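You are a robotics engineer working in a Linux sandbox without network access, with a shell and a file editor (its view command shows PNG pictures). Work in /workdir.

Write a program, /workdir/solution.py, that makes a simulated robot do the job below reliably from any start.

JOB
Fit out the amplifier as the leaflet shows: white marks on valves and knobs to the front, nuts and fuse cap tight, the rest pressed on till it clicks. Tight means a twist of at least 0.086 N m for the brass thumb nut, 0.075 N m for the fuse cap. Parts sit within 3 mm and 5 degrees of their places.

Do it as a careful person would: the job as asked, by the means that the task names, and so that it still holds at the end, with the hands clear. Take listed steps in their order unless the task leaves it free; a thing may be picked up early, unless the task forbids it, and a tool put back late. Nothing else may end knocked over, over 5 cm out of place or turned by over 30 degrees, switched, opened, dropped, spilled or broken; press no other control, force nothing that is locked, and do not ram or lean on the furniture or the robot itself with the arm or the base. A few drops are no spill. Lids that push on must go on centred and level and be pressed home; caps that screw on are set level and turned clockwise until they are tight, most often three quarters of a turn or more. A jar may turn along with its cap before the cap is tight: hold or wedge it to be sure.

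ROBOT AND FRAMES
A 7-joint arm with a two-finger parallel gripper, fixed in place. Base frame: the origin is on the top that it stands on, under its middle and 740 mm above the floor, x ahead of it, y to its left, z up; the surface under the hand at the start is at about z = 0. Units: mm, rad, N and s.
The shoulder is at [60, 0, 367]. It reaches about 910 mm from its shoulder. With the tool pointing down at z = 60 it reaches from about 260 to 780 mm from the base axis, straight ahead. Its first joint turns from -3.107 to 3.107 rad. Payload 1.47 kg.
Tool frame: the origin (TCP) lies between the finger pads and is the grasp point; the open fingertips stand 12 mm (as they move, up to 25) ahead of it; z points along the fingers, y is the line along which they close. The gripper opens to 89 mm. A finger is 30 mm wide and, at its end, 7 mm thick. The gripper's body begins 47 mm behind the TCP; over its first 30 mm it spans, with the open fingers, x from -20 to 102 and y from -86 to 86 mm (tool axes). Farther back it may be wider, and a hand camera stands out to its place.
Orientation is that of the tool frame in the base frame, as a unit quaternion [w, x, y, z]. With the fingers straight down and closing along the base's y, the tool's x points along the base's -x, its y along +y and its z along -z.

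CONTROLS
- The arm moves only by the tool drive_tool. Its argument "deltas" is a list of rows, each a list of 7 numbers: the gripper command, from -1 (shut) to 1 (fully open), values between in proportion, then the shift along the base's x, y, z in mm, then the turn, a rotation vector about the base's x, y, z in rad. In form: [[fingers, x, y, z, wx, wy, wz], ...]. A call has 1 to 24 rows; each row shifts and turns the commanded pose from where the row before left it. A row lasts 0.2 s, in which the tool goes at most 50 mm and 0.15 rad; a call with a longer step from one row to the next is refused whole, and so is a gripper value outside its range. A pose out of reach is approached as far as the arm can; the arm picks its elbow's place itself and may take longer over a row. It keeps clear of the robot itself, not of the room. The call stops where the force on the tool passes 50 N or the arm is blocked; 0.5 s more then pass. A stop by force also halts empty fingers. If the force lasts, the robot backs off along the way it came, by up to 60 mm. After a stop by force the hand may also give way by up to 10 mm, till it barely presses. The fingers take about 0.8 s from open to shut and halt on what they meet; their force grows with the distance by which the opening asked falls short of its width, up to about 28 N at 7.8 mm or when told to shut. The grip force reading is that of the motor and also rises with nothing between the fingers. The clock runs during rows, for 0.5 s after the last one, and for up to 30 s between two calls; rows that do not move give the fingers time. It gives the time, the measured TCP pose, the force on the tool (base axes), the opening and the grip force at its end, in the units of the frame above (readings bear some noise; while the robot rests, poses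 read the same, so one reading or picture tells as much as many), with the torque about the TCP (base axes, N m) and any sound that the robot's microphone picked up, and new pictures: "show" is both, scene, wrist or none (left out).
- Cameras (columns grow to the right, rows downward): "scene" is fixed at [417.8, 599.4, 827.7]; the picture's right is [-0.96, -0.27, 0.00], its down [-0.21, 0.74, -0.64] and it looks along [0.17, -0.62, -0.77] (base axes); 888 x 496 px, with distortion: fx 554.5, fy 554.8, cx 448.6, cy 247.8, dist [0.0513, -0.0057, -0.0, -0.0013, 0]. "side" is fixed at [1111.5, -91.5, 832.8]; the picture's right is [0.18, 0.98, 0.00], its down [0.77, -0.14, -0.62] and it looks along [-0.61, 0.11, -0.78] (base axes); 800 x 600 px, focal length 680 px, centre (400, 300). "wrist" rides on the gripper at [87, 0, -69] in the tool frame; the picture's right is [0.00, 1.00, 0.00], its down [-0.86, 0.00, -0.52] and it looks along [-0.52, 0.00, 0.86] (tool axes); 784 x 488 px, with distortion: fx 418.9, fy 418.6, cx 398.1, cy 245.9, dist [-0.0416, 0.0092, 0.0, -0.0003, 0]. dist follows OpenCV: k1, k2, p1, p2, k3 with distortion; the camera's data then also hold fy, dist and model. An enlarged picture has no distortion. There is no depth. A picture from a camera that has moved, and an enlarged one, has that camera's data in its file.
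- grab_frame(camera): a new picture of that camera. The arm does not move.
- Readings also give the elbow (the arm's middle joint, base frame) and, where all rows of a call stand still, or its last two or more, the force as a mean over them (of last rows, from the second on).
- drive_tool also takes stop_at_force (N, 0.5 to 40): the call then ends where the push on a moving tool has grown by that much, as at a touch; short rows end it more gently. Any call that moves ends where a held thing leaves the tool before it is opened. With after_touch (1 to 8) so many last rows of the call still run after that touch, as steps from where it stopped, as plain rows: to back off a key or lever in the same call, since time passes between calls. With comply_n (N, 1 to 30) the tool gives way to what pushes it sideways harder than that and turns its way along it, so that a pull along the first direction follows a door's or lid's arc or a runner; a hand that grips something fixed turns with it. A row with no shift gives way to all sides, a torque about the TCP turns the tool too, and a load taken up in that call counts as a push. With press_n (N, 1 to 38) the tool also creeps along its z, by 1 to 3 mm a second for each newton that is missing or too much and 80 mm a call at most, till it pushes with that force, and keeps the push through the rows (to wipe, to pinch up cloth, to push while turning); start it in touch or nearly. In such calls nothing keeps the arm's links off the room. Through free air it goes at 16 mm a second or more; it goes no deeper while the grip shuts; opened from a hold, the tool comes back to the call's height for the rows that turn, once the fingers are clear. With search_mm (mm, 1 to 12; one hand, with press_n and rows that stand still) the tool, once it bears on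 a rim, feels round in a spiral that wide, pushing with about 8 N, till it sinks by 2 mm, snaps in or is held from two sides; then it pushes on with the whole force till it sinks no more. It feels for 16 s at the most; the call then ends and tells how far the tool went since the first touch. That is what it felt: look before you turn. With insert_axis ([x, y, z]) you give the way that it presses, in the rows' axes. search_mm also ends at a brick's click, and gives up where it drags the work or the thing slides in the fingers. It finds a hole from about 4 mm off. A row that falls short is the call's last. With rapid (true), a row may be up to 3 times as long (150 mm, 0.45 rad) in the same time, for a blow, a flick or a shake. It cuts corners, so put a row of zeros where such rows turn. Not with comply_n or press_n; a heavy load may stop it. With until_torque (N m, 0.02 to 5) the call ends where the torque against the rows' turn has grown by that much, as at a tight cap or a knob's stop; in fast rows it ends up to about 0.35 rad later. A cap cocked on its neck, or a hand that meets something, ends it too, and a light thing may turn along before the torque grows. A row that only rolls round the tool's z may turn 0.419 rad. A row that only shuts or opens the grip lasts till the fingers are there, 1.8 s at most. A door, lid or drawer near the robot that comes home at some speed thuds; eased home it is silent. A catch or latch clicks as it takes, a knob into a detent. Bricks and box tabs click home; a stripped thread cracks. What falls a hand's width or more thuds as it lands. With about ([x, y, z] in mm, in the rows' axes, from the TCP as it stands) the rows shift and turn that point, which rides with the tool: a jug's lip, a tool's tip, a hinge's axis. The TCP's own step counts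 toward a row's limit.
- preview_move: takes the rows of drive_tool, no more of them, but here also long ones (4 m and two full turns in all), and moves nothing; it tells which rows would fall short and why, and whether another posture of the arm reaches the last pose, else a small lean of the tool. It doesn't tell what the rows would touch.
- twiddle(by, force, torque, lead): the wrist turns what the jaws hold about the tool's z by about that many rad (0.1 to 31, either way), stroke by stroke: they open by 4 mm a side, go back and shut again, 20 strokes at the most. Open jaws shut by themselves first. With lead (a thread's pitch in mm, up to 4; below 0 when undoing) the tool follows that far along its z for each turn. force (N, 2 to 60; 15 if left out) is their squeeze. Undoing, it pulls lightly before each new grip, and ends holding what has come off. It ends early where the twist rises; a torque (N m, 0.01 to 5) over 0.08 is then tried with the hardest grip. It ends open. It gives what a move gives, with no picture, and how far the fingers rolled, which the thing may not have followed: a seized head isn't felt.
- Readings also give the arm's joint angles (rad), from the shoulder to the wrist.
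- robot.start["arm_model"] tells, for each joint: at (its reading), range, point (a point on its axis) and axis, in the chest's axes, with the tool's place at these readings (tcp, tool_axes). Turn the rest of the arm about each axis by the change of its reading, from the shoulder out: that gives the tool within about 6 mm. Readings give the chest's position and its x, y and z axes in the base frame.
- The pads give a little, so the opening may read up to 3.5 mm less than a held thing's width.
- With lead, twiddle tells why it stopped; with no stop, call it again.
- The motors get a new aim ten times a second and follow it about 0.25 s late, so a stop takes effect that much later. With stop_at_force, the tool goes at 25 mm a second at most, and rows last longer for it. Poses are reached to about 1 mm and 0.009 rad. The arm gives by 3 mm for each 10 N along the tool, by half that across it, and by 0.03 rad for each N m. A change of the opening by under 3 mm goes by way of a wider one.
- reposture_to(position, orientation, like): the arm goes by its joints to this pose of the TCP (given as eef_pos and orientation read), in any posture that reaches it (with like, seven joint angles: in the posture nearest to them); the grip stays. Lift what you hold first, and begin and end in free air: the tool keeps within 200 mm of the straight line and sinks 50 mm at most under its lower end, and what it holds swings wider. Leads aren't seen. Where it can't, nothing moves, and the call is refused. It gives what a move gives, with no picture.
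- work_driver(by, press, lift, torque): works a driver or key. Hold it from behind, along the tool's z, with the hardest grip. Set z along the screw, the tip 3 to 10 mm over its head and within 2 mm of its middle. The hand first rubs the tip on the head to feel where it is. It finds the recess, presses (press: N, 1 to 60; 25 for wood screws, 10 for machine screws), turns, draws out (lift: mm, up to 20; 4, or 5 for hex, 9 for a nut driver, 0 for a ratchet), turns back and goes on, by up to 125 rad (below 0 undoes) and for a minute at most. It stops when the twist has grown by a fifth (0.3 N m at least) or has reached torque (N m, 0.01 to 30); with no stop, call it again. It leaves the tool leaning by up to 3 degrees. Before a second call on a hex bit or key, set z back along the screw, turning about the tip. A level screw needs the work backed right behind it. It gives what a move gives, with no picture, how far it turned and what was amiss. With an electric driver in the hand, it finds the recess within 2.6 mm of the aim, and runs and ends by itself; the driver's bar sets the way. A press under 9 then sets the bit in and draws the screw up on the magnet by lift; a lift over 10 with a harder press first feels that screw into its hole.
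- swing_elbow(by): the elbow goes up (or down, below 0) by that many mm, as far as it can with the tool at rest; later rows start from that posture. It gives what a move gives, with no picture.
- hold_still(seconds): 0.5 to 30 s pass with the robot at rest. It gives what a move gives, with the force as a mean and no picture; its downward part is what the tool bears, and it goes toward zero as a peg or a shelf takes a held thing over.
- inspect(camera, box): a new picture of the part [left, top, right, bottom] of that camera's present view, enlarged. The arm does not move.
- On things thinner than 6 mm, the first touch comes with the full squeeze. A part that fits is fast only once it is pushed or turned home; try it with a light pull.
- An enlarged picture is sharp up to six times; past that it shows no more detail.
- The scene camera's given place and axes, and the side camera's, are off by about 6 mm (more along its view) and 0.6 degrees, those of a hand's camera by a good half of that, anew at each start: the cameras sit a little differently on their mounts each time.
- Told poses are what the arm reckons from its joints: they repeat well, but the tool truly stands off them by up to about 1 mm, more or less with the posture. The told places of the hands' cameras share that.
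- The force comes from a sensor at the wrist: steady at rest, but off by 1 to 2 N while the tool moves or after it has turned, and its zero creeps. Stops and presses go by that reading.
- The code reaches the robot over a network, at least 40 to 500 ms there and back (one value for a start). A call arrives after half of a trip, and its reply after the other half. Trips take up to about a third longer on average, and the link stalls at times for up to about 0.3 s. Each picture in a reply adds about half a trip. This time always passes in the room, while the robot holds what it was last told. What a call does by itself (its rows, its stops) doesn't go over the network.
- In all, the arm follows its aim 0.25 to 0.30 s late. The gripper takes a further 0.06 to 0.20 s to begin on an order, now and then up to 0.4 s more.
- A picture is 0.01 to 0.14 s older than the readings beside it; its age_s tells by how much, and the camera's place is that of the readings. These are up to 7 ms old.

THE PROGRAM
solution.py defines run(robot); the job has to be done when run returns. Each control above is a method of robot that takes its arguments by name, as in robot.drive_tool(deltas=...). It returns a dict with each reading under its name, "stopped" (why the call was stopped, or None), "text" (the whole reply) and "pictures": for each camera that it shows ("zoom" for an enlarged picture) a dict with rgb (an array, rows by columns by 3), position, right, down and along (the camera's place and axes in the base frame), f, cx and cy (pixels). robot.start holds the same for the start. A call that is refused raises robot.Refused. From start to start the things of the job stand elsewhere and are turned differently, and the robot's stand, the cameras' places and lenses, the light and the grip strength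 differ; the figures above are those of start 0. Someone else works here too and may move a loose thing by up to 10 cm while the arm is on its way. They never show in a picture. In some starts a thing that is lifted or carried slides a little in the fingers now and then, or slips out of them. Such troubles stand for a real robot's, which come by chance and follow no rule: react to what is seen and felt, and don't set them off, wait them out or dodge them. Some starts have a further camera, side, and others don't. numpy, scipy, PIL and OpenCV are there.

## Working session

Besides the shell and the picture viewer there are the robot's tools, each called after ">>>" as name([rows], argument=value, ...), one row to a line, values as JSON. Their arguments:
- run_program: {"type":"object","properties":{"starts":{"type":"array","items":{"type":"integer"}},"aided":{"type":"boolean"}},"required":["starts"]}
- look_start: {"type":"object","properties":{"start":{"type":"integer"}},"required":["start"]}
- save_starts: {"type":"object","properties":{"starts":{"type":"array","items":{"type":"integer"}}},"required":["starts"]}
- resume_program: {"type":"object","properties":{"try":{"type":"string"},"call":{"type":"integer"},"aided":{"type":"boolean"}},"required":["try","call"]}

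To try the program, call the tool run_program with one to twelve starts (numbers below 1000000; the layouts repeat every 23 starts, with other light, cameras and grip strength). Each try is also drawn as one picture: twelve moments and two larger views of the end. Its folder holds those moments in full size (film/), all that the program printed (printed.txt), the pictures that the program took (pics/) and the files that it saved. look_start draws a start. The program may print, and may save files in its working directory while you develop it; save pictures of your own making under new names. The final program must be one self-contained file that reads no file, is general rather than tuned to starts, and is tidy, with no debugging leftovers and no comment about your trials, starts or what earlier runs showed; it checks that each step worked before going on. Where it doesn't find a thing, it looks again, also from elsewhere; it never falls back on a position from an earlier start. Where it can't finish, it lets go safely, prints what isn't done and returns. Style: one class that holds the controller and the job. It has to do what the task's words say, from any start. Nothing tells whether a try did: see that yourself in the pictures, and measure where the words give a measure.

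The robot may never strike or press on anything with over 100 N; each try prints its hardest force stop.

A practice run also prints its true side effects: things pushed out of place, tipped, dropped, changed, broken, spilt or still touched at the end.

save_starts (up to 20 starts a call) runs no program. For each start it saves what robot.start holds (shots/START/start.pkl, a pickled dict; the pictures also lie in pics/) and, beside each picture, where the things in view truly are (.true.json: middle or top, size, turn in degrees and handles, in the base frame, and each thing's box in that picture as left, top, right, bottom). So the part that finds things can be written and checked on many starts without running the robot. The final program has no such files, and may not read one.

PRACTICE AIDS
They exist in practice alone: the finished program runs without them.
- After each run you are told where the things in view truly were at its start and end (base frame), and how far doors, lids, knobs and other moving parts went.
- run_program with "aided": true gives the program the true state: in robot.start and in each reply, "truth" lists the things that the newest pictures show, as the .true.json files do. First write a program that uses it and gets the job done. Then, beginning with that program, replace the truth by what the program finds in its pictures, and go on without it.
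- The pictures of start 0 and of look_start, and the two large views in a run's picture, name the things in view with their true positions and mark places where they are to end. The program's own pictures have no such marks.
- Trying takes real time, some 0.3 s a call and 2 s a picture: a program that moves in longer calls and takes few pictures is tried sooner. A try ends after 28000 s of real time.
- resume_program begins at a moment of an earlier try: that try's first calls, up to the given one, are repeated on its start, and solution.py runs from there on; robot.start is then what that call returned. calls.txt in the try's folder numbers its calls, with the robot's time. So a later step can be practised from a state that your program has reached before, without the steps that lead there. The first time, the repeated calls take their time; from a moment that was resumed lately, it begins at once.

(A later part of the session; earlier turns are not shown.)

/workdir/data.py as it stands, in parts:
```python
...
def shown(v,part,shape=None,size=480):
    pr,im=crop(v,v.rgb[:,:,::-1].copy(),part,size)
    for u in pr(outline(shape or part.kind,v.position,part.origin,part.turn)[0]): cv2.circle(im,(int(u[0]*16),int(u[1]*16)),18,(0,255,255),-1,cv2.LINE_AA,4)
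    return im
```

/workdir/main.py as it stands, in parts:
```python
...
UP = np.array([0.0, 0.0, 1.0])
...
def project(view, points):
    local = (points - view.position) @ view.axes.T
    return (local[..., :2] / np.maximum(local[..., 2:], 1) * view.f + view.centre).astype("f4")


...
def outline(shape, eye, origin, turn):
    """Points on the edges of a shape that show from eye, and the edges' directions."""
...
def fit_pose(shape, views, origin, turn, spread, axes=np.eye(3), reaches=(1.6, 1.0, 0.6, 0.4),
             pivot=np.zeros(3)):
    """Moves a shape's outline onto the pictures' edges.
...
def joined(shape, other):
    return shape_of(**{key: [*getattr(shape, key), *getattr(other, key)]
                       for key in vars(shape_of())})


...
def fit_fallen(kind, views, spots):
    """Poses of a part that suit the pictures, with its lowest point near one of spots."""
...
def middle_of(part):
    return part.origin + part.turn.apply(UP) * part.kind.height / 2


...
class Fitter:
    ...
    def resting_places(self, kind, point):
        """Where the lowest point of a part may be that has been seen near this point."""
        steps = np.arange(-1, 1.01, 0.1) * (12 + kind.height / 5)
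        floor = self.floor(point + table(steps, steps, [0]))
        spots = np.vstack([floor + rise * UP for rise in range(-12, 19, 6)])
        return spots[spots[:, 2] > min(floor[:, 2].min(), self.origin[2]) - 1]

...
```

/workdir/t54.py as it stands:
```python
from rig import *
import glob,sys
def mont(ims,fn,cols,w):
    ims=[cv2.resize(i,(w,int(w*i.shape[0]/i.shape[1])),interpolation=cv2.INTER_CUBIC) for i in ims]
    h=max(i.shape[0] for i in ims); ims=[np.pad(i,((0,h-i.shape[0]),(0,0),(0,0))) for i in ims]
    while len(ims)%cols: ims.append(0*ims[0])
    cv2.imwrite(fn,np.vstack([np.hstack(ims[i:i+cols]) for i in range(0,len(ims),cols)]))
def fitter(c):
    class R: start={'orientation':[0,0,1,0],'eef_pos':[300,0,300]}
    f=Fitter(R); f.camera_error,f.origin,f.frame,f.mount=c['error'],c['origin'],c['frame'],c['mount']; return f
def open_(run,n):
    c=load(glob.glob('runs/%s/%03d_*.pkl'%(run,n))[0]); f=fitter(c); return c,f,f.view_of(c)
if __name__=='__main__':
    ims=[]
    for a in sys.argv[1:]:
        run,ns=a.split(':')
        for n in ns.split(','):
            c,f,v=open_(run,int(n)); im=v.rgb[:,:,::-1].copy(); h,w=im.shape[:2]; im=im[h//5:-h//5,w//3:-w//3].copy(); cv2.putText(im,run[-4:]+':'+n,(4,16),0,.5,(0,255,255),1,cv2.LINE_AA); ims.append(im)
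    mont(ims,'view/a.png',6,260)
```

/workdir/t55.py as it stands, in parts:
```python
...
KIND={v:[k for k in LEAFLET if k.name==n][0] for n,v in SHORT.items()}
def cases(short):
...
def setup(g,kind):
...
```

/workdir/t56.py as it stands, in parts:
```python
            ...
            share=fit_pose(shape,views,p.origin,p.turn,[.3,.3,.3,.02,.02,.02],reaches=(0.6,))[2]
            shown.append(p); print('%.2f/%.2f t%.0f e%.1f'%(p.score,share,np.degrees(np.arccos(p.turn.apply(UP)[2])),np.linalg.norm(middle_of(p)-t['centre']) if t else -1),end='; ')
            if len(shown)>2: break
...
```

>>> run_program(starts=[1004,1006,1008,1010], aided=true)

```text
start 1004: the program ran to its end; ended at 702 s after 467 calls; force stops 0; side effects: none; picture: runs/034_start1004/film.png
truly, at the start (base frame, mm): transformer cover middle [583.0, -215.0, 36.0], turned 138.0 degrees; long fuse middle [711.0, -74.0, 28.0], turned 135.0 degrees; brass thumb nut middle [640.0, -279.0, 19.0], turned 135.0 degrees; blue can capacitor middle [297.0, 64.0, 36.0], turned 135.0 degrees; small valve middle [636.0, -148.0, 53.0], turned 170.0 degrees; large valve middle [687.0, -199.0, 64.0], turned 114.0 degrees; valve guard middle [750.0, -254.0, 50.0], turned 135.0 degrees; brass thumb nut middle [679.0, -318.0, 19.0], turned 135.0 degrees; blue can capacitor middle [244.0, 117.0, 36.0], turned 135.0 degrees; small valve middle [368.0, 120.0, 53.0], turned 85.0 degrees; large valve middle [317.0, 171.0, 64.0], turned 165.0 degrees; valve guard middle [262.0, 233.0, 50.0], turned 135.0 degrees; fuse cap middle [757.0, -120.0, 24.0], turned 135.0 degrees; red lamp lens middle [803.0, -166.0, 20.0], turned 135.0 degrees; large volume knob middle [435.0, 202.0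, 22.0], turned 175.0 degrees; small input knob middle [382.0, 255.0, 21.0], turned 110.0 degrees
truly, at the end (base frame, mm): transformer cover middle [457.0, -60.0, 86.0], turned 135.0 degrees; long fuse middle [711.0, -74.0, 28.0], turned 135.0 degrees; brass thumb nut middle [472.0, -75.0, 116.0], turned -172.0 degrees; blue can capacitor middle [297.0, 64.0, 36.0], turned 135.0 degrees; small valve middle [636.0, -148.0, 53.0], turned 170.0 degrees; large valve middle [687.0, -199.0, 64.0], turned 114.0 degrees; valve guard middle [750.0, -254.0, 50.0], turned 135.0 degrees; brass thumb nut middle [441.0, -44.0, 116.0], turned -145.0 degrees; blue can capacitor middle [244.0, 117.0, 36.0], turned 135.0 degrees; small valve middle [368.0, 120.0, 53.0], turned 85.0 degrees; large valve middle [317.0, 171.0, 64.0], turned 165.0 degrees; valve guard middle [262.0, 233.0, 50.0], turned 135.0 degrees; fuse cap middle [757.0, -120.0, 24.0], turned 135.0 degrees; red lamp lens middle [576.0, -14.0, 70.0], turned -98.0 degrees; large volume knob middle [435.0, 202.0, 22.0], turned 175.0 degrees; small input knob middle [489.0, 72.0, 74.0], turned 136.0 degrees
real 1055 wall 43 fitted 5

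start 1006: the program ran to its end; ended at 940 s after 628 calls; force stops 0; side effects: none; picture: runs/034_start1006/film.png
truly, at the start (base frame, mm): transformer cover middle [583.0, -216.0, 36.0], turned 138.0 degrees; long fuse middle [711.0, -74.0, 28.0], turned 135.0 degrees; brass thumb nut middle [640.0, -279.0, 19.0], turned 135.0 degrees; blue can capacitor middle [297.0, 64.0, 36.0], turned 135.0 degrees; small valve middle [636.0, -148.0, 53.0], turned 170.0 degrees; large valve middle [687.0, -199.0, 64.0], turned 114.0 degrees; valve guard middle [750.0, -255.0, 50.0], turned 135.0 degrees; brass thumb nut middle [679.0, -318.0, 19.0], turned 135.0 degrees; blue can capacitor middle [244.0, 117.0, 36.0], turned 135.0 degrees; small valve middle [368.0, 120.0, 53.0], turned 85.0 degrees; large valve middle [317.0, 171.0, 64.0], turned 165.0 degrees; valve guard middle [262.0, 233.0, 50.0], turned 135.0 degrees; fuse cap middle [757.0, -120.0, 24.0], turned 135.0 degrees; red lamp lens middle [803.0, -166.0, 20.0], turned 135.0 degrees; large volume knob middle [435.0, 202.0, 22.0], turned 175.0 degrees; small input knob middle [382.0, 255.0, 21.0], turned 110.0 degrees
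truly, at the end (base frame, mm): transformer cover middle [457.0, -60.0, 86.0], turned 135.0 degrees; long fuse middle [711.0, -74.0, 28.0], turned 135.0 degrees; brass thumb nut middle [472.0, -75.0, 116.0], turned -44.0 degrees; blue can capacitor middle [297.0, 64.0, 36.0], turned 135.0 degrees; small valve middle [636.0, -148.0, 53.0], turned 170.0 degrees; large valve middle [687.0, -199.0, 64.0], turned 114.0 degrees; valve guard middle [750.0, -255.0, 50.0], turned 135.0 degrees; brass thumb nut middle [441.0, -44.0, 116.0], turned -151.0 degrees; blue can capacitor middle [244.0, 117.0, 36.0], turned 135.0 degrees; small valve middle [368.0, 120.0, 53.0], turned 85.0 degrees; large valve middle [317.0, 171.0, 64.0], turned 165.0 degrees; valve guard middle [262.0, 233.0, 50.0], turned 135.0 degrees; fuse cap middle [757.0, -120.0, 24.0], turned 135.0 degrees; red lamp lens middle [576.0, -14.0, 70.0], turned 91.0 degrees; large volume knob middle [435.0, 202.0, 22.0], turned 175.0 degrees; small input knob middle [402.0, 114.0, 23.0], turned -4.0 degrees
real 1351 wall 107 fitted 5

start 1008: the program ran to its end; ended at 1299 s after 861 calls; force stops 0; side effects: none; picture: runs/034_start1008/film.png
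truly, at the start (base frame, mm): transformer cover middle [583.0, -215.0, 36.0], turned 138.0 degrees; long fuse middle [711.0, -74.0, 28.0], turned 135.0 degrees; brass thumb nut middle [640.0, -279.0, 19.0], turned 135.0 degrees; blue can capacitor middle [297.0, 64.0, 36.0], turned 135.0 degrees; small valve middle [636.0, -148.0, 53.0], turned 170.0 degrees; large valve middle [687.0, -199.0, 64.0], turned 114.0 degrees; valve guard middle [750.0, -254.0, 50.0], turned 135.0 degrees; brass thumb nut middle [679.0, -318.0, 19.0], turned 135.0 degrees; blue can capacitor middle [244.0, 117.0, 36.0], turned 135.0 degrees; small valve middle [368.0, 120.0, 53.0], turned 85.0 degrees; large valve middle [317.0, 171.0, 64.0], turned 165.0 degrees; valve guard middle [262.0, 233.0, 50.0], turned 135.0 degrees; fuse cap middle [757.0, -120.0, 24.0], turned 135.0 degrees; red lamp lens middle [803.0, -166.0, 20.0], turned 135.0 degrees; large volume knob middle [435.0, 202.0, 22.0], turned 175.0 degrees; small input knob middle [382.0, 255.0, 21.0], turned 110.0 degrees
truly, at the end (base frame, mm): transformer cover middle [457.0, -60.0, 86.0], turned 135.0 degrees; long fuse middle [711.0, -74.0, 28.0], turned 135.0 degrees; brass thumb nut middle [441.0, -43.0, 116.0], turned -9.0 degrees; blue can capacitor middle [297.0, 64.0, 36.0], turned 135.0 degrees; small valve middle [636.0, -148.0, 53.0], turned 170.0 degrees; large valve middle [687.0, -199.0, 64.0], turned 114.0 degrees; valve guard middle [750.0, -254.0, 50.0], turned 135.0 degrees; brass thumb nut middle [472.0, -75.0, 116.0], turned -157.0 degrees; blue can capacitor middle [244.0, 117.0, 36.0], turned 135.0 degrees; small valve middle [368.0, 120.0, 53.0], turned 85.0 degrees; large valve middle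 [317.0, 171.0, 64.0], turned 165.0 degrees; valve guard middle [262.0, 233.0, 50.0], turned 135.0 degrees; fuse cap middle [757.0, -120.0, 24.0], turned 135.0 degrees; red lamp lens middle [576.0, -14.0, 70.0], turned 59.0 degrees; large volume knob middle [435.0, 202.0, 22.0], turned 175.0 degrees; small input knob middle [489.0, 72.0, 74.0], turned 135.0 degrees
real 1895 wall 32 fitted 5

start 1010: the program ran to its end; ended at 1801 s after 1493 calls; force stops 0; side effects: none; picture: runs/034_start1010/film.png
truly, at the start (base frame, mm): transformer cover middle [583.0, -215.0, 36.0], turned 138.0 degrees; long fuse middle [711.0, -74.0, 28.0], turned 135.0 degrees; brass thumb nut middle [640.0, -279.0, 19.0], turned 135.0 degrees; blue can capacitor middle [297.0, 64.0, 36.0], turned 135.0 degrees; small valve middle [636.0, -148.0, 53.0], turned 170.0 degrees; large valve middle [687.0, -199.0, 64.0], turned 114.0 degrees; valve guard middle [750.0, -254.0, 50.0], turned 135.0 degrees; brass thumb nut middle [679.0, -318.0, 19.0], turned 135.0 degrees; blue can capacitor middle [244.0, 117.0, 36.0], turned 135.0 degrees; small valve middle [368.0, 120.0, 53.0], turned 85.0 degrees; large valve middle [317.0, 171.0, 64.0], turned 165.0 degrees; valve guard middle [262.0, 233.0, 50.0], turned 135.0 degrees; fuse cap middle [757.0, -120.0, 24.0], turned 135.0 degrees; red lamp lens middle [803.0, -166.0, 20.0], turned 135.0 degrees; large volume knob middle [435.0, 202.0, 22.0], turned 175.0 degrees; small input knob middle [382.0, 255.0, 21.0], turned 110.0 degrees
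truly, at the end (base frame, mm): transformer cover middle [458.0, -59.0, 86.0], turned 135.0 degrees; long fuse middle [711.0, -74.0, 28.0], turned 135.0 degrees; brass thumb nut middle [442.0, -44.0, 116.0], turned 97.0 degrees; blue can capacitor middle [297.0, 64.0, 36.0], turned 135.0 degrees; small valve middle [636.0, -148.0, 53.0], turned 170.0 degrees; large valve middle [687.0, -199.0, 64.0], turned 114.0 degrees; valve guard middle [750.0, -254.0, 50.0], turned 135.0 degrees; brass thumb nut middle [473.0, -75.0, 116.0], turned -155.0 degrees; blue can capacitor middle [244.0, 117.0, 36.0], turned 135.0 degrees; small valve middle [368.0, 120.0, 53.0], turned 85.0 degrees; large valve middle [317.0, 171.0, 64.0], turned 165.0 degrees; valve guard middle [262.0, 233.0, 50.0], turned 135.0 degrees; fuse cap middle [757.0, -120.0, 24.0], turned 135.0 degrees; red lamp lens middle [576.0, -14.0, 70.0], turned 91.0 degrees; large volume knob middle [435.0, 202.0, 22.0], turned 175.0 degrees; small input knob middle [489.0, 72.0, 74.0], turned 136.0 degrees
real 2698 wall 46 fitted 5
```

```bash
cd /workdir; for s in 1004 1006 1008 1010; do echo "=== $s"; grep -v "out of reach\| hold \|seat match\|  BA\|   lower\|tighten\|## \]" runs/034_start$s/log.txt | sed -n '3,200p' | sed 's/array//g; s/  */ /g' | cut -c1-170 | grep -v "pressed\|heard" | head -60; done
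```

```text
=== 1004
[51 t68] survey 16 min 0.58 missing [] 
[51 t68] == transformer cover [ 0. 62. 0.]
 grasp [-200.13 83.35 -50. ] turn 3.0 yaw 48 lean 0 cost 20
[76 t111] seat (0.58 -1) ([457.0, -60.0, 86.0], 135.0)
[76 t111] == brass thumb nut [-22. 62. 47.]
 grasp [-284.9 88.33 -50. ] turn 0.0 yaw 25 lean 0 cost 14
 DROP brass thumb nut at [-210.31 81.55 5.94]
Trouble: the brass thumb nut slipped out of the fingers.
 TROUBLE [91 t127] at [-209.56 81.14 73.98]
 !! [95 t133] brass thumb nut [-243.85 84.36 -42.22] 0
[99 t138] survey 15 min 0.59 missing [] nut(-245,83 0.83)
[99 t138] == brass thumb nut [-22. 62. 47.]
[107 t159] identify nut [-244.63 83.37 -43. ] (([-244.49, 83.84, -42.79]), 'axis', ([0. , 0.01, 1. ]), '0.92') ('true', ([-243.85, 84.36, -42.22]), 0)
 examined True
 grasp [-244.51 84. -50. ] turn 0.0 yaw 65 lean 0 cost 14
[197 t295] seat (0.58 0) ([472.0, -75.0, 116.0], -172.0)
[197 t295] == brass thumb nut [22. 62. 47.]
 !! [199 t300] brass thumb nut [-340.01 88.71 -42.22] 0
[204 t311] identify nut [-340.08 87.86 -43. ] (([-340. , 88.07, -42.24]), 'axis', ([-0. , 0.01, 1. ]), '0.94') ('true', ([-340.01, 88.71, -42.22]), 0)
 examined True
 !! [206 t320] brass thumb nut [-375.43 37.84 -42.22] 0
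Trouble: the brass thumb nut is no longer where it was.
 TROUBLE [206 t320] at [-339.59 89.14 2.88]
[214 t329] survey 14 min 0.59 missing [] nut(-375,37 0.75)
[214 t329] == brass thumb nut [22. 62. 47.]
[216 t336] identify nut [-375.29 37.33 -43. ] (([-374.12, 37.92, -41.83]), 'axis', ([-0.13, -0.05, 0.99]), '1.13') ('true', ([-375.43, 37.84, -42.22]), 0)
 examined True
 grasp [-375.52 37.66 -50. ] turn 0.0 yaw 35 lean 45 cost 288
[313 t480] seat (0.66 1) ([441.0, -44.0, 116.0], -145.0)
[313 t480] == lamp lens [-52. -54. 0.]
 grasp [-320.21 -106.62 -50. ] turn 0.0 yaw -5 lean 14 cost 55
 DROP lamp lens at [-52.71 -53.65 30.69]
Trouble: the lamp lens slipped out of the fingers.
 TROUBLE [327 t498] at [-52.94 -52.46 101.08]
[352 t539] identify le [-57. -53.9 12. ] (([-54.6 , -52.83, 10.39]), 'axis', ([-0.37, 0.17, 0.91]), '0.94') ('true', ([-55.21, -52.32, 10.78]), 24)
[352 t539] survey 13 min 0.59 missing [] le(-52,-54 0.94)
[352 t539] == lamp lens [-52. -54. 0.]
[352 t539] shift le [-54.6 -52.83 10.39] yaw -69 lean 22 -> 1 to [ 336. -100. -50.] lying False drop 0 cost 77 off [ 4.9 -0. 29.12]
[378 t581] identify le [ 336. -100. -42.5] (([335.41, -99.32, -42.28]), 'axis', ([0., 0., 1.]), '0.99') ('true', ([335.77, -98.71, -41.22]), 0)
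 examined True
 grasp [334.82 -99.11 -50. ] turn -50.2 yaw 45 lean 0 cost 20
[401 t612] seat (0.56 0) ([576.0, -14.0, 70.0], -98.0)
[401 t612] == small knob [ 70. -54. 3.]
 grasp [ 274.8 -107.08 -50. ] turn -25.0 yaw 20 lean 0 cost 3
 DROP small knob at [121.12 -67.68 23.29]
Trouble: the small knob slipped out of the fingers.
 TROUBLE [417 t631] at [121.91 -66.02 91.08]
[430 t644] survey 12 min 0.59 missing [] sk(165,-77 0.74)
[430 t644] == small knob [ 70. -54. 3.]
[439 t665] identify sk [165.25 -77.19 -41. ] (([164.57, -76.9 , -40.93]), 'axis', ([0., 0., 1.]), '0.88') ('true', ([163.97, -76.6 , -40.22]), 0)
 examined True
 grasp [164.35 -76.76 -50. ] turn -13.8 yaw 83 lean 0 cost 37
 mark -0.6 136.0
[464 t698] seat (0.65 0) ([489.0, 72.0, 74.0], 136.0)
real 1055 wall 43 fitted 5
=== 1006
[52 t66] survey 16 min 0.58 missing [] 
[52 t66] == transformer cover [ 0. 62. 0.]
 grasp [-199.52 82.83 -50. ] turn 3.1 yaw 48 lean 0 cost 20
[74 t105] seat (0.52 -1) ([457.0, -60.0, 86.0], 135.0)
[74 t105] == brass thumb nut [-22. 62. 47.]
 grasp [-285. 87.64 -50. ] turn 0.0 yaw 25 lean 0 cost 14
 DROP brass thumb nut at [-135.63 74.08 35.19]
Trouble: the brass thumb nut slipped out of the fingers.
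 TROUBLE [93 t126] at [-134.46 73.01 102.87]
 !! [97 t132] brass thumb nut [-166.57 77.62 -42.23] 0
[101 t135] survey 15 min 0.58 missing [] nut(-166,79 0.83)
[101 t135] == brass thumb nut [-22. 62. 47.]
[108 t154] identify nut [-166.48 78.61 -43. ] (([-166.64, 78.22, -42.7 ]), 'axis', ([ 0. , -0.01, 1. ]), '0.97') ('true', ([-166.57, 77.62, -42.23]), 0)
 examined True
 grasp [-166.37 78.53 -50. ] turn 0.0 yaw -25 lean 0 cost 19
[224 t320] seat (0.61 0) ([472.0, -75.0, 116.0], -44.0)
[224 t320] == brass thumb nut [22. 62. 47.]
 !! [226 t325] brass thumb nut [-339.82 86.51 -42.23] 0
[231 t336] identify nut [-339.92 88.11 -43. ] (([-339.94, 87.7 , -42.91]), 'axis', ([-0.01, -0. , 1. ]), '0.91') ('true', ([-339.82, 86.51, -42.23]), 0)
 examined True
 grasp [-339.65 87.34 -50. ] turn 0.0 yaw 45 lean 0 cost 12
[314 t471] seat (0.62 1) ([441.0, -44.0, 116.0], -151.0)
[314 t471] == lamp lens [-52. -54. 0.]
 grasp [-319.87 -107.44 -50. ] turn 0.0 yaw -5 lean 14 cost 55
 DROP lamp lens at [-211.54 -86.17 5.52]
Trouble: the lamp lens slipped out of the fingers.
 TROUBLE [327 t488] at [-211.9 -85.45 76.57]
[335 t495] survey 13 min 0.58 missing [] le(-229,-85 0.84)
[335 t495] == lamp lens [-52. -54. 0.]
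[342 t512] identify le [-229.34 -84.78 -42.5 ] (([-228.87, -84.9 , -42.37]), 'axis', ([ 0. , -0.02, -1. ]), '0.96') ('true', ([-228.51, -85.12, -41.23]), 180)
 examined False
[342 t512] shift le [-228.87 -84.9 -42.37] yaw 117 lean 22 -> 67 to [ 332.17 -106.45 -41.65] lying True drop 0 cost 713 off [-10.09 -0.09 21.67]
[388 t591] identify le [333.7 -99.35 -42. ] (([ 336.86, -101.06, -40.39]), 'axis', ([0.55, 0.84, 0. ]), '0.67') ('true', ([ 337.2 , -101.13, -40.23]), 90)
[388 t591] shift le [ 336.86 -101.06 -40.39] yaw -168 lean 23 -> 67 to [ 336. -100. -50.] lying False drop 9 cost 209 off [-6.85 0. 26.76]
[425 t650] identify le [ 336. -100. -42.5] (([ 335.79, -100.45, -42.28]), 'axis', ([-0.01, -0.01, 1. ]), '0.89') ('true', ([ 337.2 , -101.13, -41.23]), 0)
 examined True
 grasp [ 336.52 -100.54 -50. ] turn 150.8 yaw 45 lean 0 cost 20
[444 t676] seat (0.58 -1) ([576.0, -14.0, 70.0], 91.0)
[444 t676] == small knob [ 70. -54. 3.]
 grasp [ 275.07 -106.99 -50. ] turn -25.1 yaw 21 lean 0 cost 3
 DROP small knob at [147.12 -73.23 23.26]
Trouble: the small knob slipped out of the fingers.
 TROUBLE [458 t693] at [147.01 -73.94 91.37]
[487 t734] identify sk [157.07 -19.93 -40. ] None ('true', ([161.7 , -22.23, -38.23]), 90)
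[555 t834] identify sk [159.8 -23.42 -40. ] None ('true', ([161.7 , -22.23, -38.23]), 90)
[590 t889] identify sk [-314.44 -265.6 -52. ] None ('true', ([161.7 , -22.23, -38.23]), 90)
[590 t889] identify sk [-273.61 -341.38 -52. ] None ('true', ([161.7 , -22.23, -38.23]), 90)
[590 t889] identify sk [-315.49 -246.47 -52. ] None ('true', ([161.7 , -22.23, -38.23]), 90)
[609 t916] identify sk [161.71 -24.22 -40. ] None ('true', ([161.7 , -22.23, -38.23]), 90)
[622 t935] survey 11 min 0.60 missing ['small knob'] 
GIVEN UP small knob
real 1351 wall 107 fitted 5
=== 1008
[52 t71] survey 16 min 0.59 missing [] 
[52 t71] == transformer cover [ 0. 62. 0.]
 grasp [-200.48 82.74 -50. ] turn 3.1 yaw 48 lean 0 cost 20
[77 t114] seat (0.59 -1) ([457.0, -60.0, 86.0], 135.0)
[77 t114] == brass thumb nut [-22. 62. 47.]
 grasp [-285.41 88. -50. ] turn 0.0 yaw 25 lean 0 cost 14
 DROP brass thumb nut at [-152.92 75.31 26.58]
Trouble: the brass thumb nut slipped out of the fingers.
 TROUBLE [94 t134] at [-153.45 74.93 96.32]
 !! [98 t140] brass thumb nut [-169.5 70.2 -41.08] 90
[116 t174] identify nut [-167.91 67.57 -42. ] (([-169.08, 68.79, -40.47]), 'axis', ([ 0.77, -0.63, 0.08]), '0.54') ('true', ([-169.5 , 70.2 , -41.08]), 90)
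[116 t174] survey 15 min 0.54 missing [] nut(-174,73 0.54)
[116 t174] == brass thumb nut [-22. 62. 47.]
[116 t174] shift nut [-169.08 68.79 -40.47] yaw 96 lean 8 -> 3 to [334.19 -93.24 -41. ] lying True drop 0 cost 590 off [ 3.1 -0. 23.16]
 !! [134 t221] brass thumb nut [335.28 -98.37 -41.08] 90
[150 t247] identify nut [336.66 -99.24 -42. ] (([ 335.44, -100.25, -39.73]), 'axis', ([0.33, 0.31, 0.89]), '0.44') ('true', ([335.28, -98.37, -41.08]), 90)
[150 t247] shift nut [ 335.44 -100.25 -39.73] yaw -2 lean 8 -> -35 to [ 336. -100. -50.] lying False drop 0 cost 76 off [15.86 -0. 28.66]
 !! [174 t289] brass thumb nut [-340.61 88.68 -43.08] 0
[179 t300] identify nut [-339.66 86.76 -43. ] (([-340.08, 87.45, -42.34]), 'axis', ([ 0.01, -0. , 1. ]), '0.87') ('true', ([-340.61, 88.68, -43.08]), 0)
 examined True
 grasp [-340.84 88.22 -50. ] turn 0.0 yaw 45 lean 0 cost 14
[394 t561] seat (0.58 0) ([472.0, -75.0, 116.0], -157.0)
[394 t561] == brass thumb nut [22. 62. 47.]
 !! [396 t565] brass thumb nut [ 337.4 -100.49 -41.08] 90
[401 t576] identify nut [ 336. -100. -43.] (([ 337.41, -100.5 , -40.48]), 'axis', ([0.68, 0.73, 0.08]), '0.48') ('true', ([ 337.4 , -100.49, -41.08]), 90)
 examined False
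[401 t576] shift nut [ 337.41 -100.5 -40.48] yaw -178 lean 15 -> 71 to [ 336. -100. -50.] lying False drop 5 cost 196 off [-11.98 0. 27.12]
 !! [429 t623] brass thumb nut [335.28 -99.78 -43.08] 0
[434 t635] identify nut [ 336. -100. -43.] (([336.22, -99.75, -42.95]), 'axis', ([-0., -0., 1.]), '0.92') ('true', ([335.28, -99.78, -43.08]), 0)
 examined True
 grasp [ 336.19 -100.01 -50. ] turn 150.1 yaw 45 lean 0 cost 12
[556 t804] seat (0.68 0) ([441.0, -43.0, 116.0], -9.0)
[556 t804] == lamp lens [-52. -54. 0.]
 grasp [-320.11 -107.49 -50. ] turn 0.0 yaw -5 lean 14 cost 55
 DROP lamp lens at [-105.82 -64.24 40.6 ]
Trouble: the lamp lens slipped out of the fingers.
 TROUBLE [574 t826] at [-106.08 -62.77 111.92]
[596 t865] identify le [-112.37 -101.33 -42. ] (([-115.81, -97.74, -40.66]), 'axis', ([-0.92, 0.39, -0. ]), '0.48') ('true', ([-115.85, -96.7 , -41.08]), 90)
[596 t865] survey 13 min 0.48 missing [] le(-109,-101 0.48)
[596 t865] == lamp lens [-52. -54. 0.]
[596 t865] push [ -95.19 -119.59 -23.41] [-32.19 13.73 0. ]
[621 t919] identify le [-143.72 -91.7 -42. ] (([-144.59, -89.02, -38.75]), 'axis', ([ 0.19, 0.68, -0.71]), '0.84') ('true', ([-144.84, -88.91, -41.08]), 135)
[621 t919] shift le [-144.59 -89.02 -38.75] yaw 29 lean 7 -> -38 to [328.76 -98.05 -41.58] lying True drop 11 cost 734 off [-8.86 -0. 21.75]
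[659 t984] identify le [ 333.47 -101.75 -42. ] (([ 333.91, -100.55, -40.1 ]), 'axis', ([ 0.98, -0.19, -0.01]), '0.64') ('true', ([333.86, -99.78, -41.08]), 90)
[659 t984] shift le [ 333.91 -100.55 -40.1 ] yaw 124 lean 22 -> 68 to [ 336. -100. -50.] lying False drop 9 cost 206 off [-6.87 0. 26.67]
[695 t1045] identify le [ 336. -100. -42.5] (([336.93, -99.43, -42.42]), 'axis', ([-0.01, -0.01, 1. ]), '0.95') ('true', ([335.99, -99.07, -42.08]), 0)
 examined True
 grasp [336.64 -99.53 -50. ] turn 150.1 yaw 45 lean 0 cost 20
[721 t1078] seat (0.59 0) ([576.0, -14.0, 70.0], 59.0)
[721 t1078] == small knob [ 70. -54. 3.]
 grasp [ 274.95 -107.29 -50. ] turn -25.2 yaw 19 lean 0 cost 3
 DROP small knob at [173.19 -80.83 6.7 ]
Trouble: the small knob slipped out of the fingers.
 TROUBLE [738 t1099] at [172.44 -80.95 74.32]
[748 t1111] survey 12 min 0.52 missing [] sk(221,-81 0.52)
[748 t1111] == small knob [ 70. -54. 3.]
[756 t1130] identify sk [220.7 -80.63 -41. ] (([214.92, -76.42, -38.66]), 'axis', ([ 0.45, 0.89, -0.02]), '0.52') ('true', ([214.38, -76.38, -39.08]), 90)
 examined False
[756 t1130] shift sk [214.92 -76.42 -38.66] yaw 18 lean 0 -> -1 to [ 303. -100. -39.] lying True drop 0 cost 537 off [13.91 0. 19.71]
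[792 t1199] identify sk [296.33 -98.43 -40. ] (([ 294.44, -101.07, -38.42]), 'axis', ([-1. , 0.01, 0.07]), '0.61') ('true', ([ 294.26, -101.17, -39.08]), 90)
=== 1010
[50 t64] survey 16 min 0.58 missing [] 
[50 t64] == transformer cover [-0. 62. 0.]
 grasp [-199.52 83.94 -50. ] turn 3.0 yaw 48 lean 0 cost 19
[75 t106] seat (0.49 -1) ([458.0, -59.0, 86.0], 135.0)
[75 t106] == brass thumb nut [-22. 62. 47.]
 grasp [-284.75 88.48 -50. ] turn 0.0 yaw 25 lean 0 cost 14
 DROP brass thumb nut at [-78.24 69.37 57.21]
Trouble: the brass thumb nut slipped out of the fingers.
 TROUBLE [89 t123] at [-78.03 68.34 125.03]
 !! [93 t130] brass thumb nut [-141.19 43.71 -41.97] 180
[97 t134] survey 15 min 0.59 missing [] nut(-142,42 0.81)
[97 t134] == brass thumb nut [-22. 62. 47.]
[104 t151] identify nut [-141.94 42.42 -43. ] (([-141.29, 43.69, -42.46]), 'axis', ([0.01, 0.06, 1. ]), '0.47') ('true', ([-141.19, 43.71, -41.97]), 180)
 examined True
[104 t151] shift nut [-141.94 42.42 -43. ] yaw -49 lean 7 -> 7 to [ 336. -100. -50.] lying False drop 0 cost 196 off [-11.69 0. 29.51]
 !! [123 t189] brass thumb nut [-339.86 88.38 -41.97] 0
[128 t200] identify nut [-340.95 87.82 -43. ] (([-340.47, 88.02, -42.31]), 'axis', ([-0. , -0.01, 1. ]), '0.85') ('true', ([-339.86, 88.38, -41.97]), 0)
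 examined True
 grasp [-339.83 89. -50. ] turn 0.0 yaw 45 lean 0 cost 14
[239 t351] seat (0.61 1) ([472.0, -75.0, 116.0], -155.0)
[239 t351] == brass thumb nut [22. 62. 47.]
 !! [241 t354] brass thumb nut [336.72 -98.02 -41.97] 180
[246 t364] reposture 1.995 -0.464
[248 t368] identify nut [ 336. -100. -43.] (([336.9 , -98.68, -42.6 ]), 'axis', ([-0.01, -0.05, 1. ]), '0.74') ('true', ([336.72, -98.02, -41.97]), 180)
 examined True
 grasp [ 337.01 -101.09 -50. ] turn 79.5 yaw 45 lean 0 cost 13
 ## 166, 2.566, -0.045, 0.476, -2.613] | elbow: [141.9, -15.0, 653.2] | joints allow a turn about the tool's z of: [5.76, -0.524] | the tool went since the first touch: [
 # 267 t 395.5 the tool went since the first touch: [-3.2, 2.2, -7.6]
 # 267 t 395.5 stopped in row 2: it sank and bears again, or is held from two sides; the commanded pose is now the measured one
Trouble: the brass thumb nut does not get tight.
 TROUBLE [450 t580] at [21.88 62.13 76.33]
 !! [458 t590] brass thumb nut [21.45 61.99 55.03] 180
[469 t608] survey 14 min 0.59 missing [] nut(22,62 0.62)
[469 t608] == brass thumb nut [22. 62. 47.]
Trouble: the brass thumb nut does not get tight.
 TROUBLE [698 t837] at [22.09 62.2 75.53]
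[703 t846] reposture -2.112 0.501
[717 t866] survey 14 min 0.59 missing [] nut(22,62 0.63)
[717 t866] == brass thumb nut [22. 62. 47.]
Trouble: the brass thumb nut does not get tight.
 TROUBLE [950 t1098] at [22.02 61.56 75.53]
[970 t1126] survey 14 min 0.60 missing [] nut(22,62 0.62)
[970 t1126] == brass thumb nut [22. 62. 47.]
Trouble: the brass thumb nut does not get tight.
GIVEN UP brass thumb nut
[1203 t1360] == lamp lens [-52. -54. 0.]
 grasp [-319.65 -106.83 -50. ] turn 0.0 yaw -5 lean 14 cost 55
 DROP lamp lens at [-78.66 -59. 40.89]
Trouble: the lamp lens slipped out of the fingers.
 TROUBLE [1216 t1377] at [-78.19 -57.73 112.03]
[1224 t1385] survey 13 min 0.60 missing [] le(-155,-70 0.81)
[1224 t1385] == lamp lens [-52. -54. 0.]
[1231 t1402] identify le [-155.09 -70.37 -42.5 ] (([-154.72, -69.45, -42.3 ]), 'axis', ([-0.01, 0. , -1. ]), '0.95') ('true', ([-154. , -69.42, -40.97]), 180)
 examined False
[1231 t1402] shift le [-154.72 -69.45 -42.3 ] yaw 10 lean 22 -> 67 to [ 332.17 -106.45 -41.63] lying True drop 4 cost 729 off [-6.41 -0.08 20.1 ]
[1278 t1480] identify le [ 330.77 -100.41 -42. ] (([ 334.07, -100.99, -40.37]), 'axis', ([ 0.51, 0.86, -0. ]), '0.68') ('true', ([ 333.89, -100.85, -39.97]), 90)
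[1278 t1480] shift le [ 334.07 -100.99 -40.37] yaw -165 lean 23 -> 68 to [ 336. -100. -50.] lying False drop 6 cost 239 off [-9.63 0. 27.87]
[1311 t1535] identify le [ 336. -100. -42.5] (([ 335.78, -101.49, -41.62]), 'axis', ([-0., 0., 1.]), '0.99') ('true', ([ 336.01, -101.56, -40.97]), 0)
 examined True
 grasp [ 335.81 -100.77 -50. ] turn 151.0 yaw 45 lean 0 cost 20
```

```bash
cd /workdir; cat > t59.py <<'E'
from t55 import *
import main
ims=[]
for short,run in [a.split(':') for a in sys.argv[1:]]:
    kind=KIND[short]
    for g in cases(short):
        if '034_start'+run not in g[0]: continue
        f,views,point,t=setup(g,kind)
        if np.linalg.norm(t['centre']-point)>30: continue
        parts=sorted(fit_fallen(kind,views,f.resting_places(kind,point)),key=lambda p:-p.score); shape=joined(kind,kind.fallen)
        print(g[0][14:-13],len(g),'true',t.get('tilt'),end=' | '); shown=[]
        for p in parts:
            if any(np.linalg.norm(p.turn.apply(UP)-q.turn.apply(UP))<.2 and np.linalg.norm(middle_of(p)-middle_of(q))<2 for q in shown): continue
            share=fit_pose(shape,views,p.origin,p.turn,[.3,.3,.3,.02,.02,.02],reaches=(0.6,))[2]
            shown.append(p); print('%.2f/%.2f t%.0f e%.1f'%(p.score,share,np.degrees(np.arccos(p.turn.apply(UP)[2])),np.linalg.norm(middle_of(p)-t['centre'])),end='; ')
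            if len(shown)>3: break
        print(flush=True)
        if t.get('tilt') and len(ims)<9:
          for v in views:
            im=(255*(v.rgb/255.)**.7).astype(np.uint8)[:,:,::-1].copy(); p=parts[0]
            for u in project(v,outline(shape,v.position,p.origin,p.turn)[0]): cv2.circle(im,tuple(int(x) for x in u),1,(255,0,255),-1)
            u=project(v,np.array(t['centre'],float)).astype(int); r=int(20*v.f/np.linalg.norm(v.position-t['centre'])); im=np.pad(im,((r,r),(r,r),(0,0)))[max(0,u[1]):u[1]+2*r,max(0,u[0]):u[0]+2*r]
            if im.size: ims.append(im)
mont(ims,'view/%s.png'%sys.argv[1].replace(':',''),6,260)
E
python3 t59.py nut:1010 nut:1008 > o0.txt & python3 t59.py sk:1006 sk:1008 > o1.txt; wait; cat o0.txt o1.txt; python3 -c "
import cv2,numpy as np
cv2.imwrite('view/a.png',np.vstack([cv2.imread('view/nut1010.png'),cv2.imread('view/sk1006.png')]))"
```

```text
1010/031_nut 3 true 180 | 0.48/0.62 t4 e2.2; 0.45/0.67 t178 e0.7; 0.44/0.57 t27 e1.9; 0.43/0.52 t27 e2.4; 
1010/038_nut 3 true 0 | 0.86/0.79 t2 e0.6; 0.54/0.52 t179 e4.5; 0.51/0.53 t168 e3.7; 0.47/0.44 t157 e4.3; 
1010/047_nut 3 true 180 | 0.75/0.69 t3 e4.4; 0.72/0.77 t179 e1.1; 0.64/0.54 t21 e3.0; 0.60/0.64 t158 e2.4; 
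1008/034_nut 3 true 90 | 0.54/0.84 t85 e1.7; 0.44/0.64 t28 e3.3; 0.44/0.60 t4 e2.9; 0.44/0.66 t117 e4.6; 
1008/040_nut 3 true 90 | 0.45/0.59 t11 e2.6; 0.45/0.62 t25 e2.9; 0.44/0.58 t27 e2.6; 0.44/0.69 t79 e2.8; 
1008/045_nut 3 true 0 | 0.87/0.77 t1 e1.5; 0.58/0.56 t179 e5.8; 0.52/0.45 t34 e5.3; 0.38/0.41 t43 e6.8; 
1008/054_nut 3 true 90 | 0.49/0.82 t86 e0.1; 0.45/0.73 t98 e2.3; 0.45/0.68 t27 e2.0; 0.45/0.66 t8 e2.5; 
1008/059_nut 3 true 0 | 0.93/0.91 t0 e0.9; 0.56/0.60 t177 e5.8; 0.49/0.48 t158 e5.5; 0.47/0.49 t42 e4.5; 
1006/084_sk 3 true 90 | 0.40/0.59 t52 e2.3; 0.38/0.57 t6 e1.4; 0.37/0.63 t123 e2.8; 0.33/0.54 t72 e6.4; 
1006/108_sk 3 true 90 | 0.40/0.59 t52 e2.4; 0.38/0.63 t118 e2.2; 0.35/0.61 t7 e5.7; 0.33/0.58 t48 e2.7; 
1006/128_sk 3 true 90 | 0.40/0.58 t54 e3.2; 0.37/0.57 t120 e2.7; 0.36/0.58 t7 e3.5; 0.33/0.53 t82 e5.5; 
1008/109_sk 3 true 90 | 0.52/0.73 t91 e0.7; 0.49/0.67 t89 e0.9; 0.48/0.63 t96 e1.0; 0.43/0.59 t76 e1.8; 
1008/115_sk 3 true 90 | 0.60/0.75 t86 e0.8; 0.58/0.69 t96 e1.0; 0.47/0.55 t18 e0.8; 0.45/0.57 t110 e3.8; 
1008/120_sk 3 true 0 | 0.78/0.81 t0 e0.3; 0.64/0.76 t180 e1.0; 0.47/0.60 t166 e1.2; 0.36/0.52 t111 e3.3; 
```

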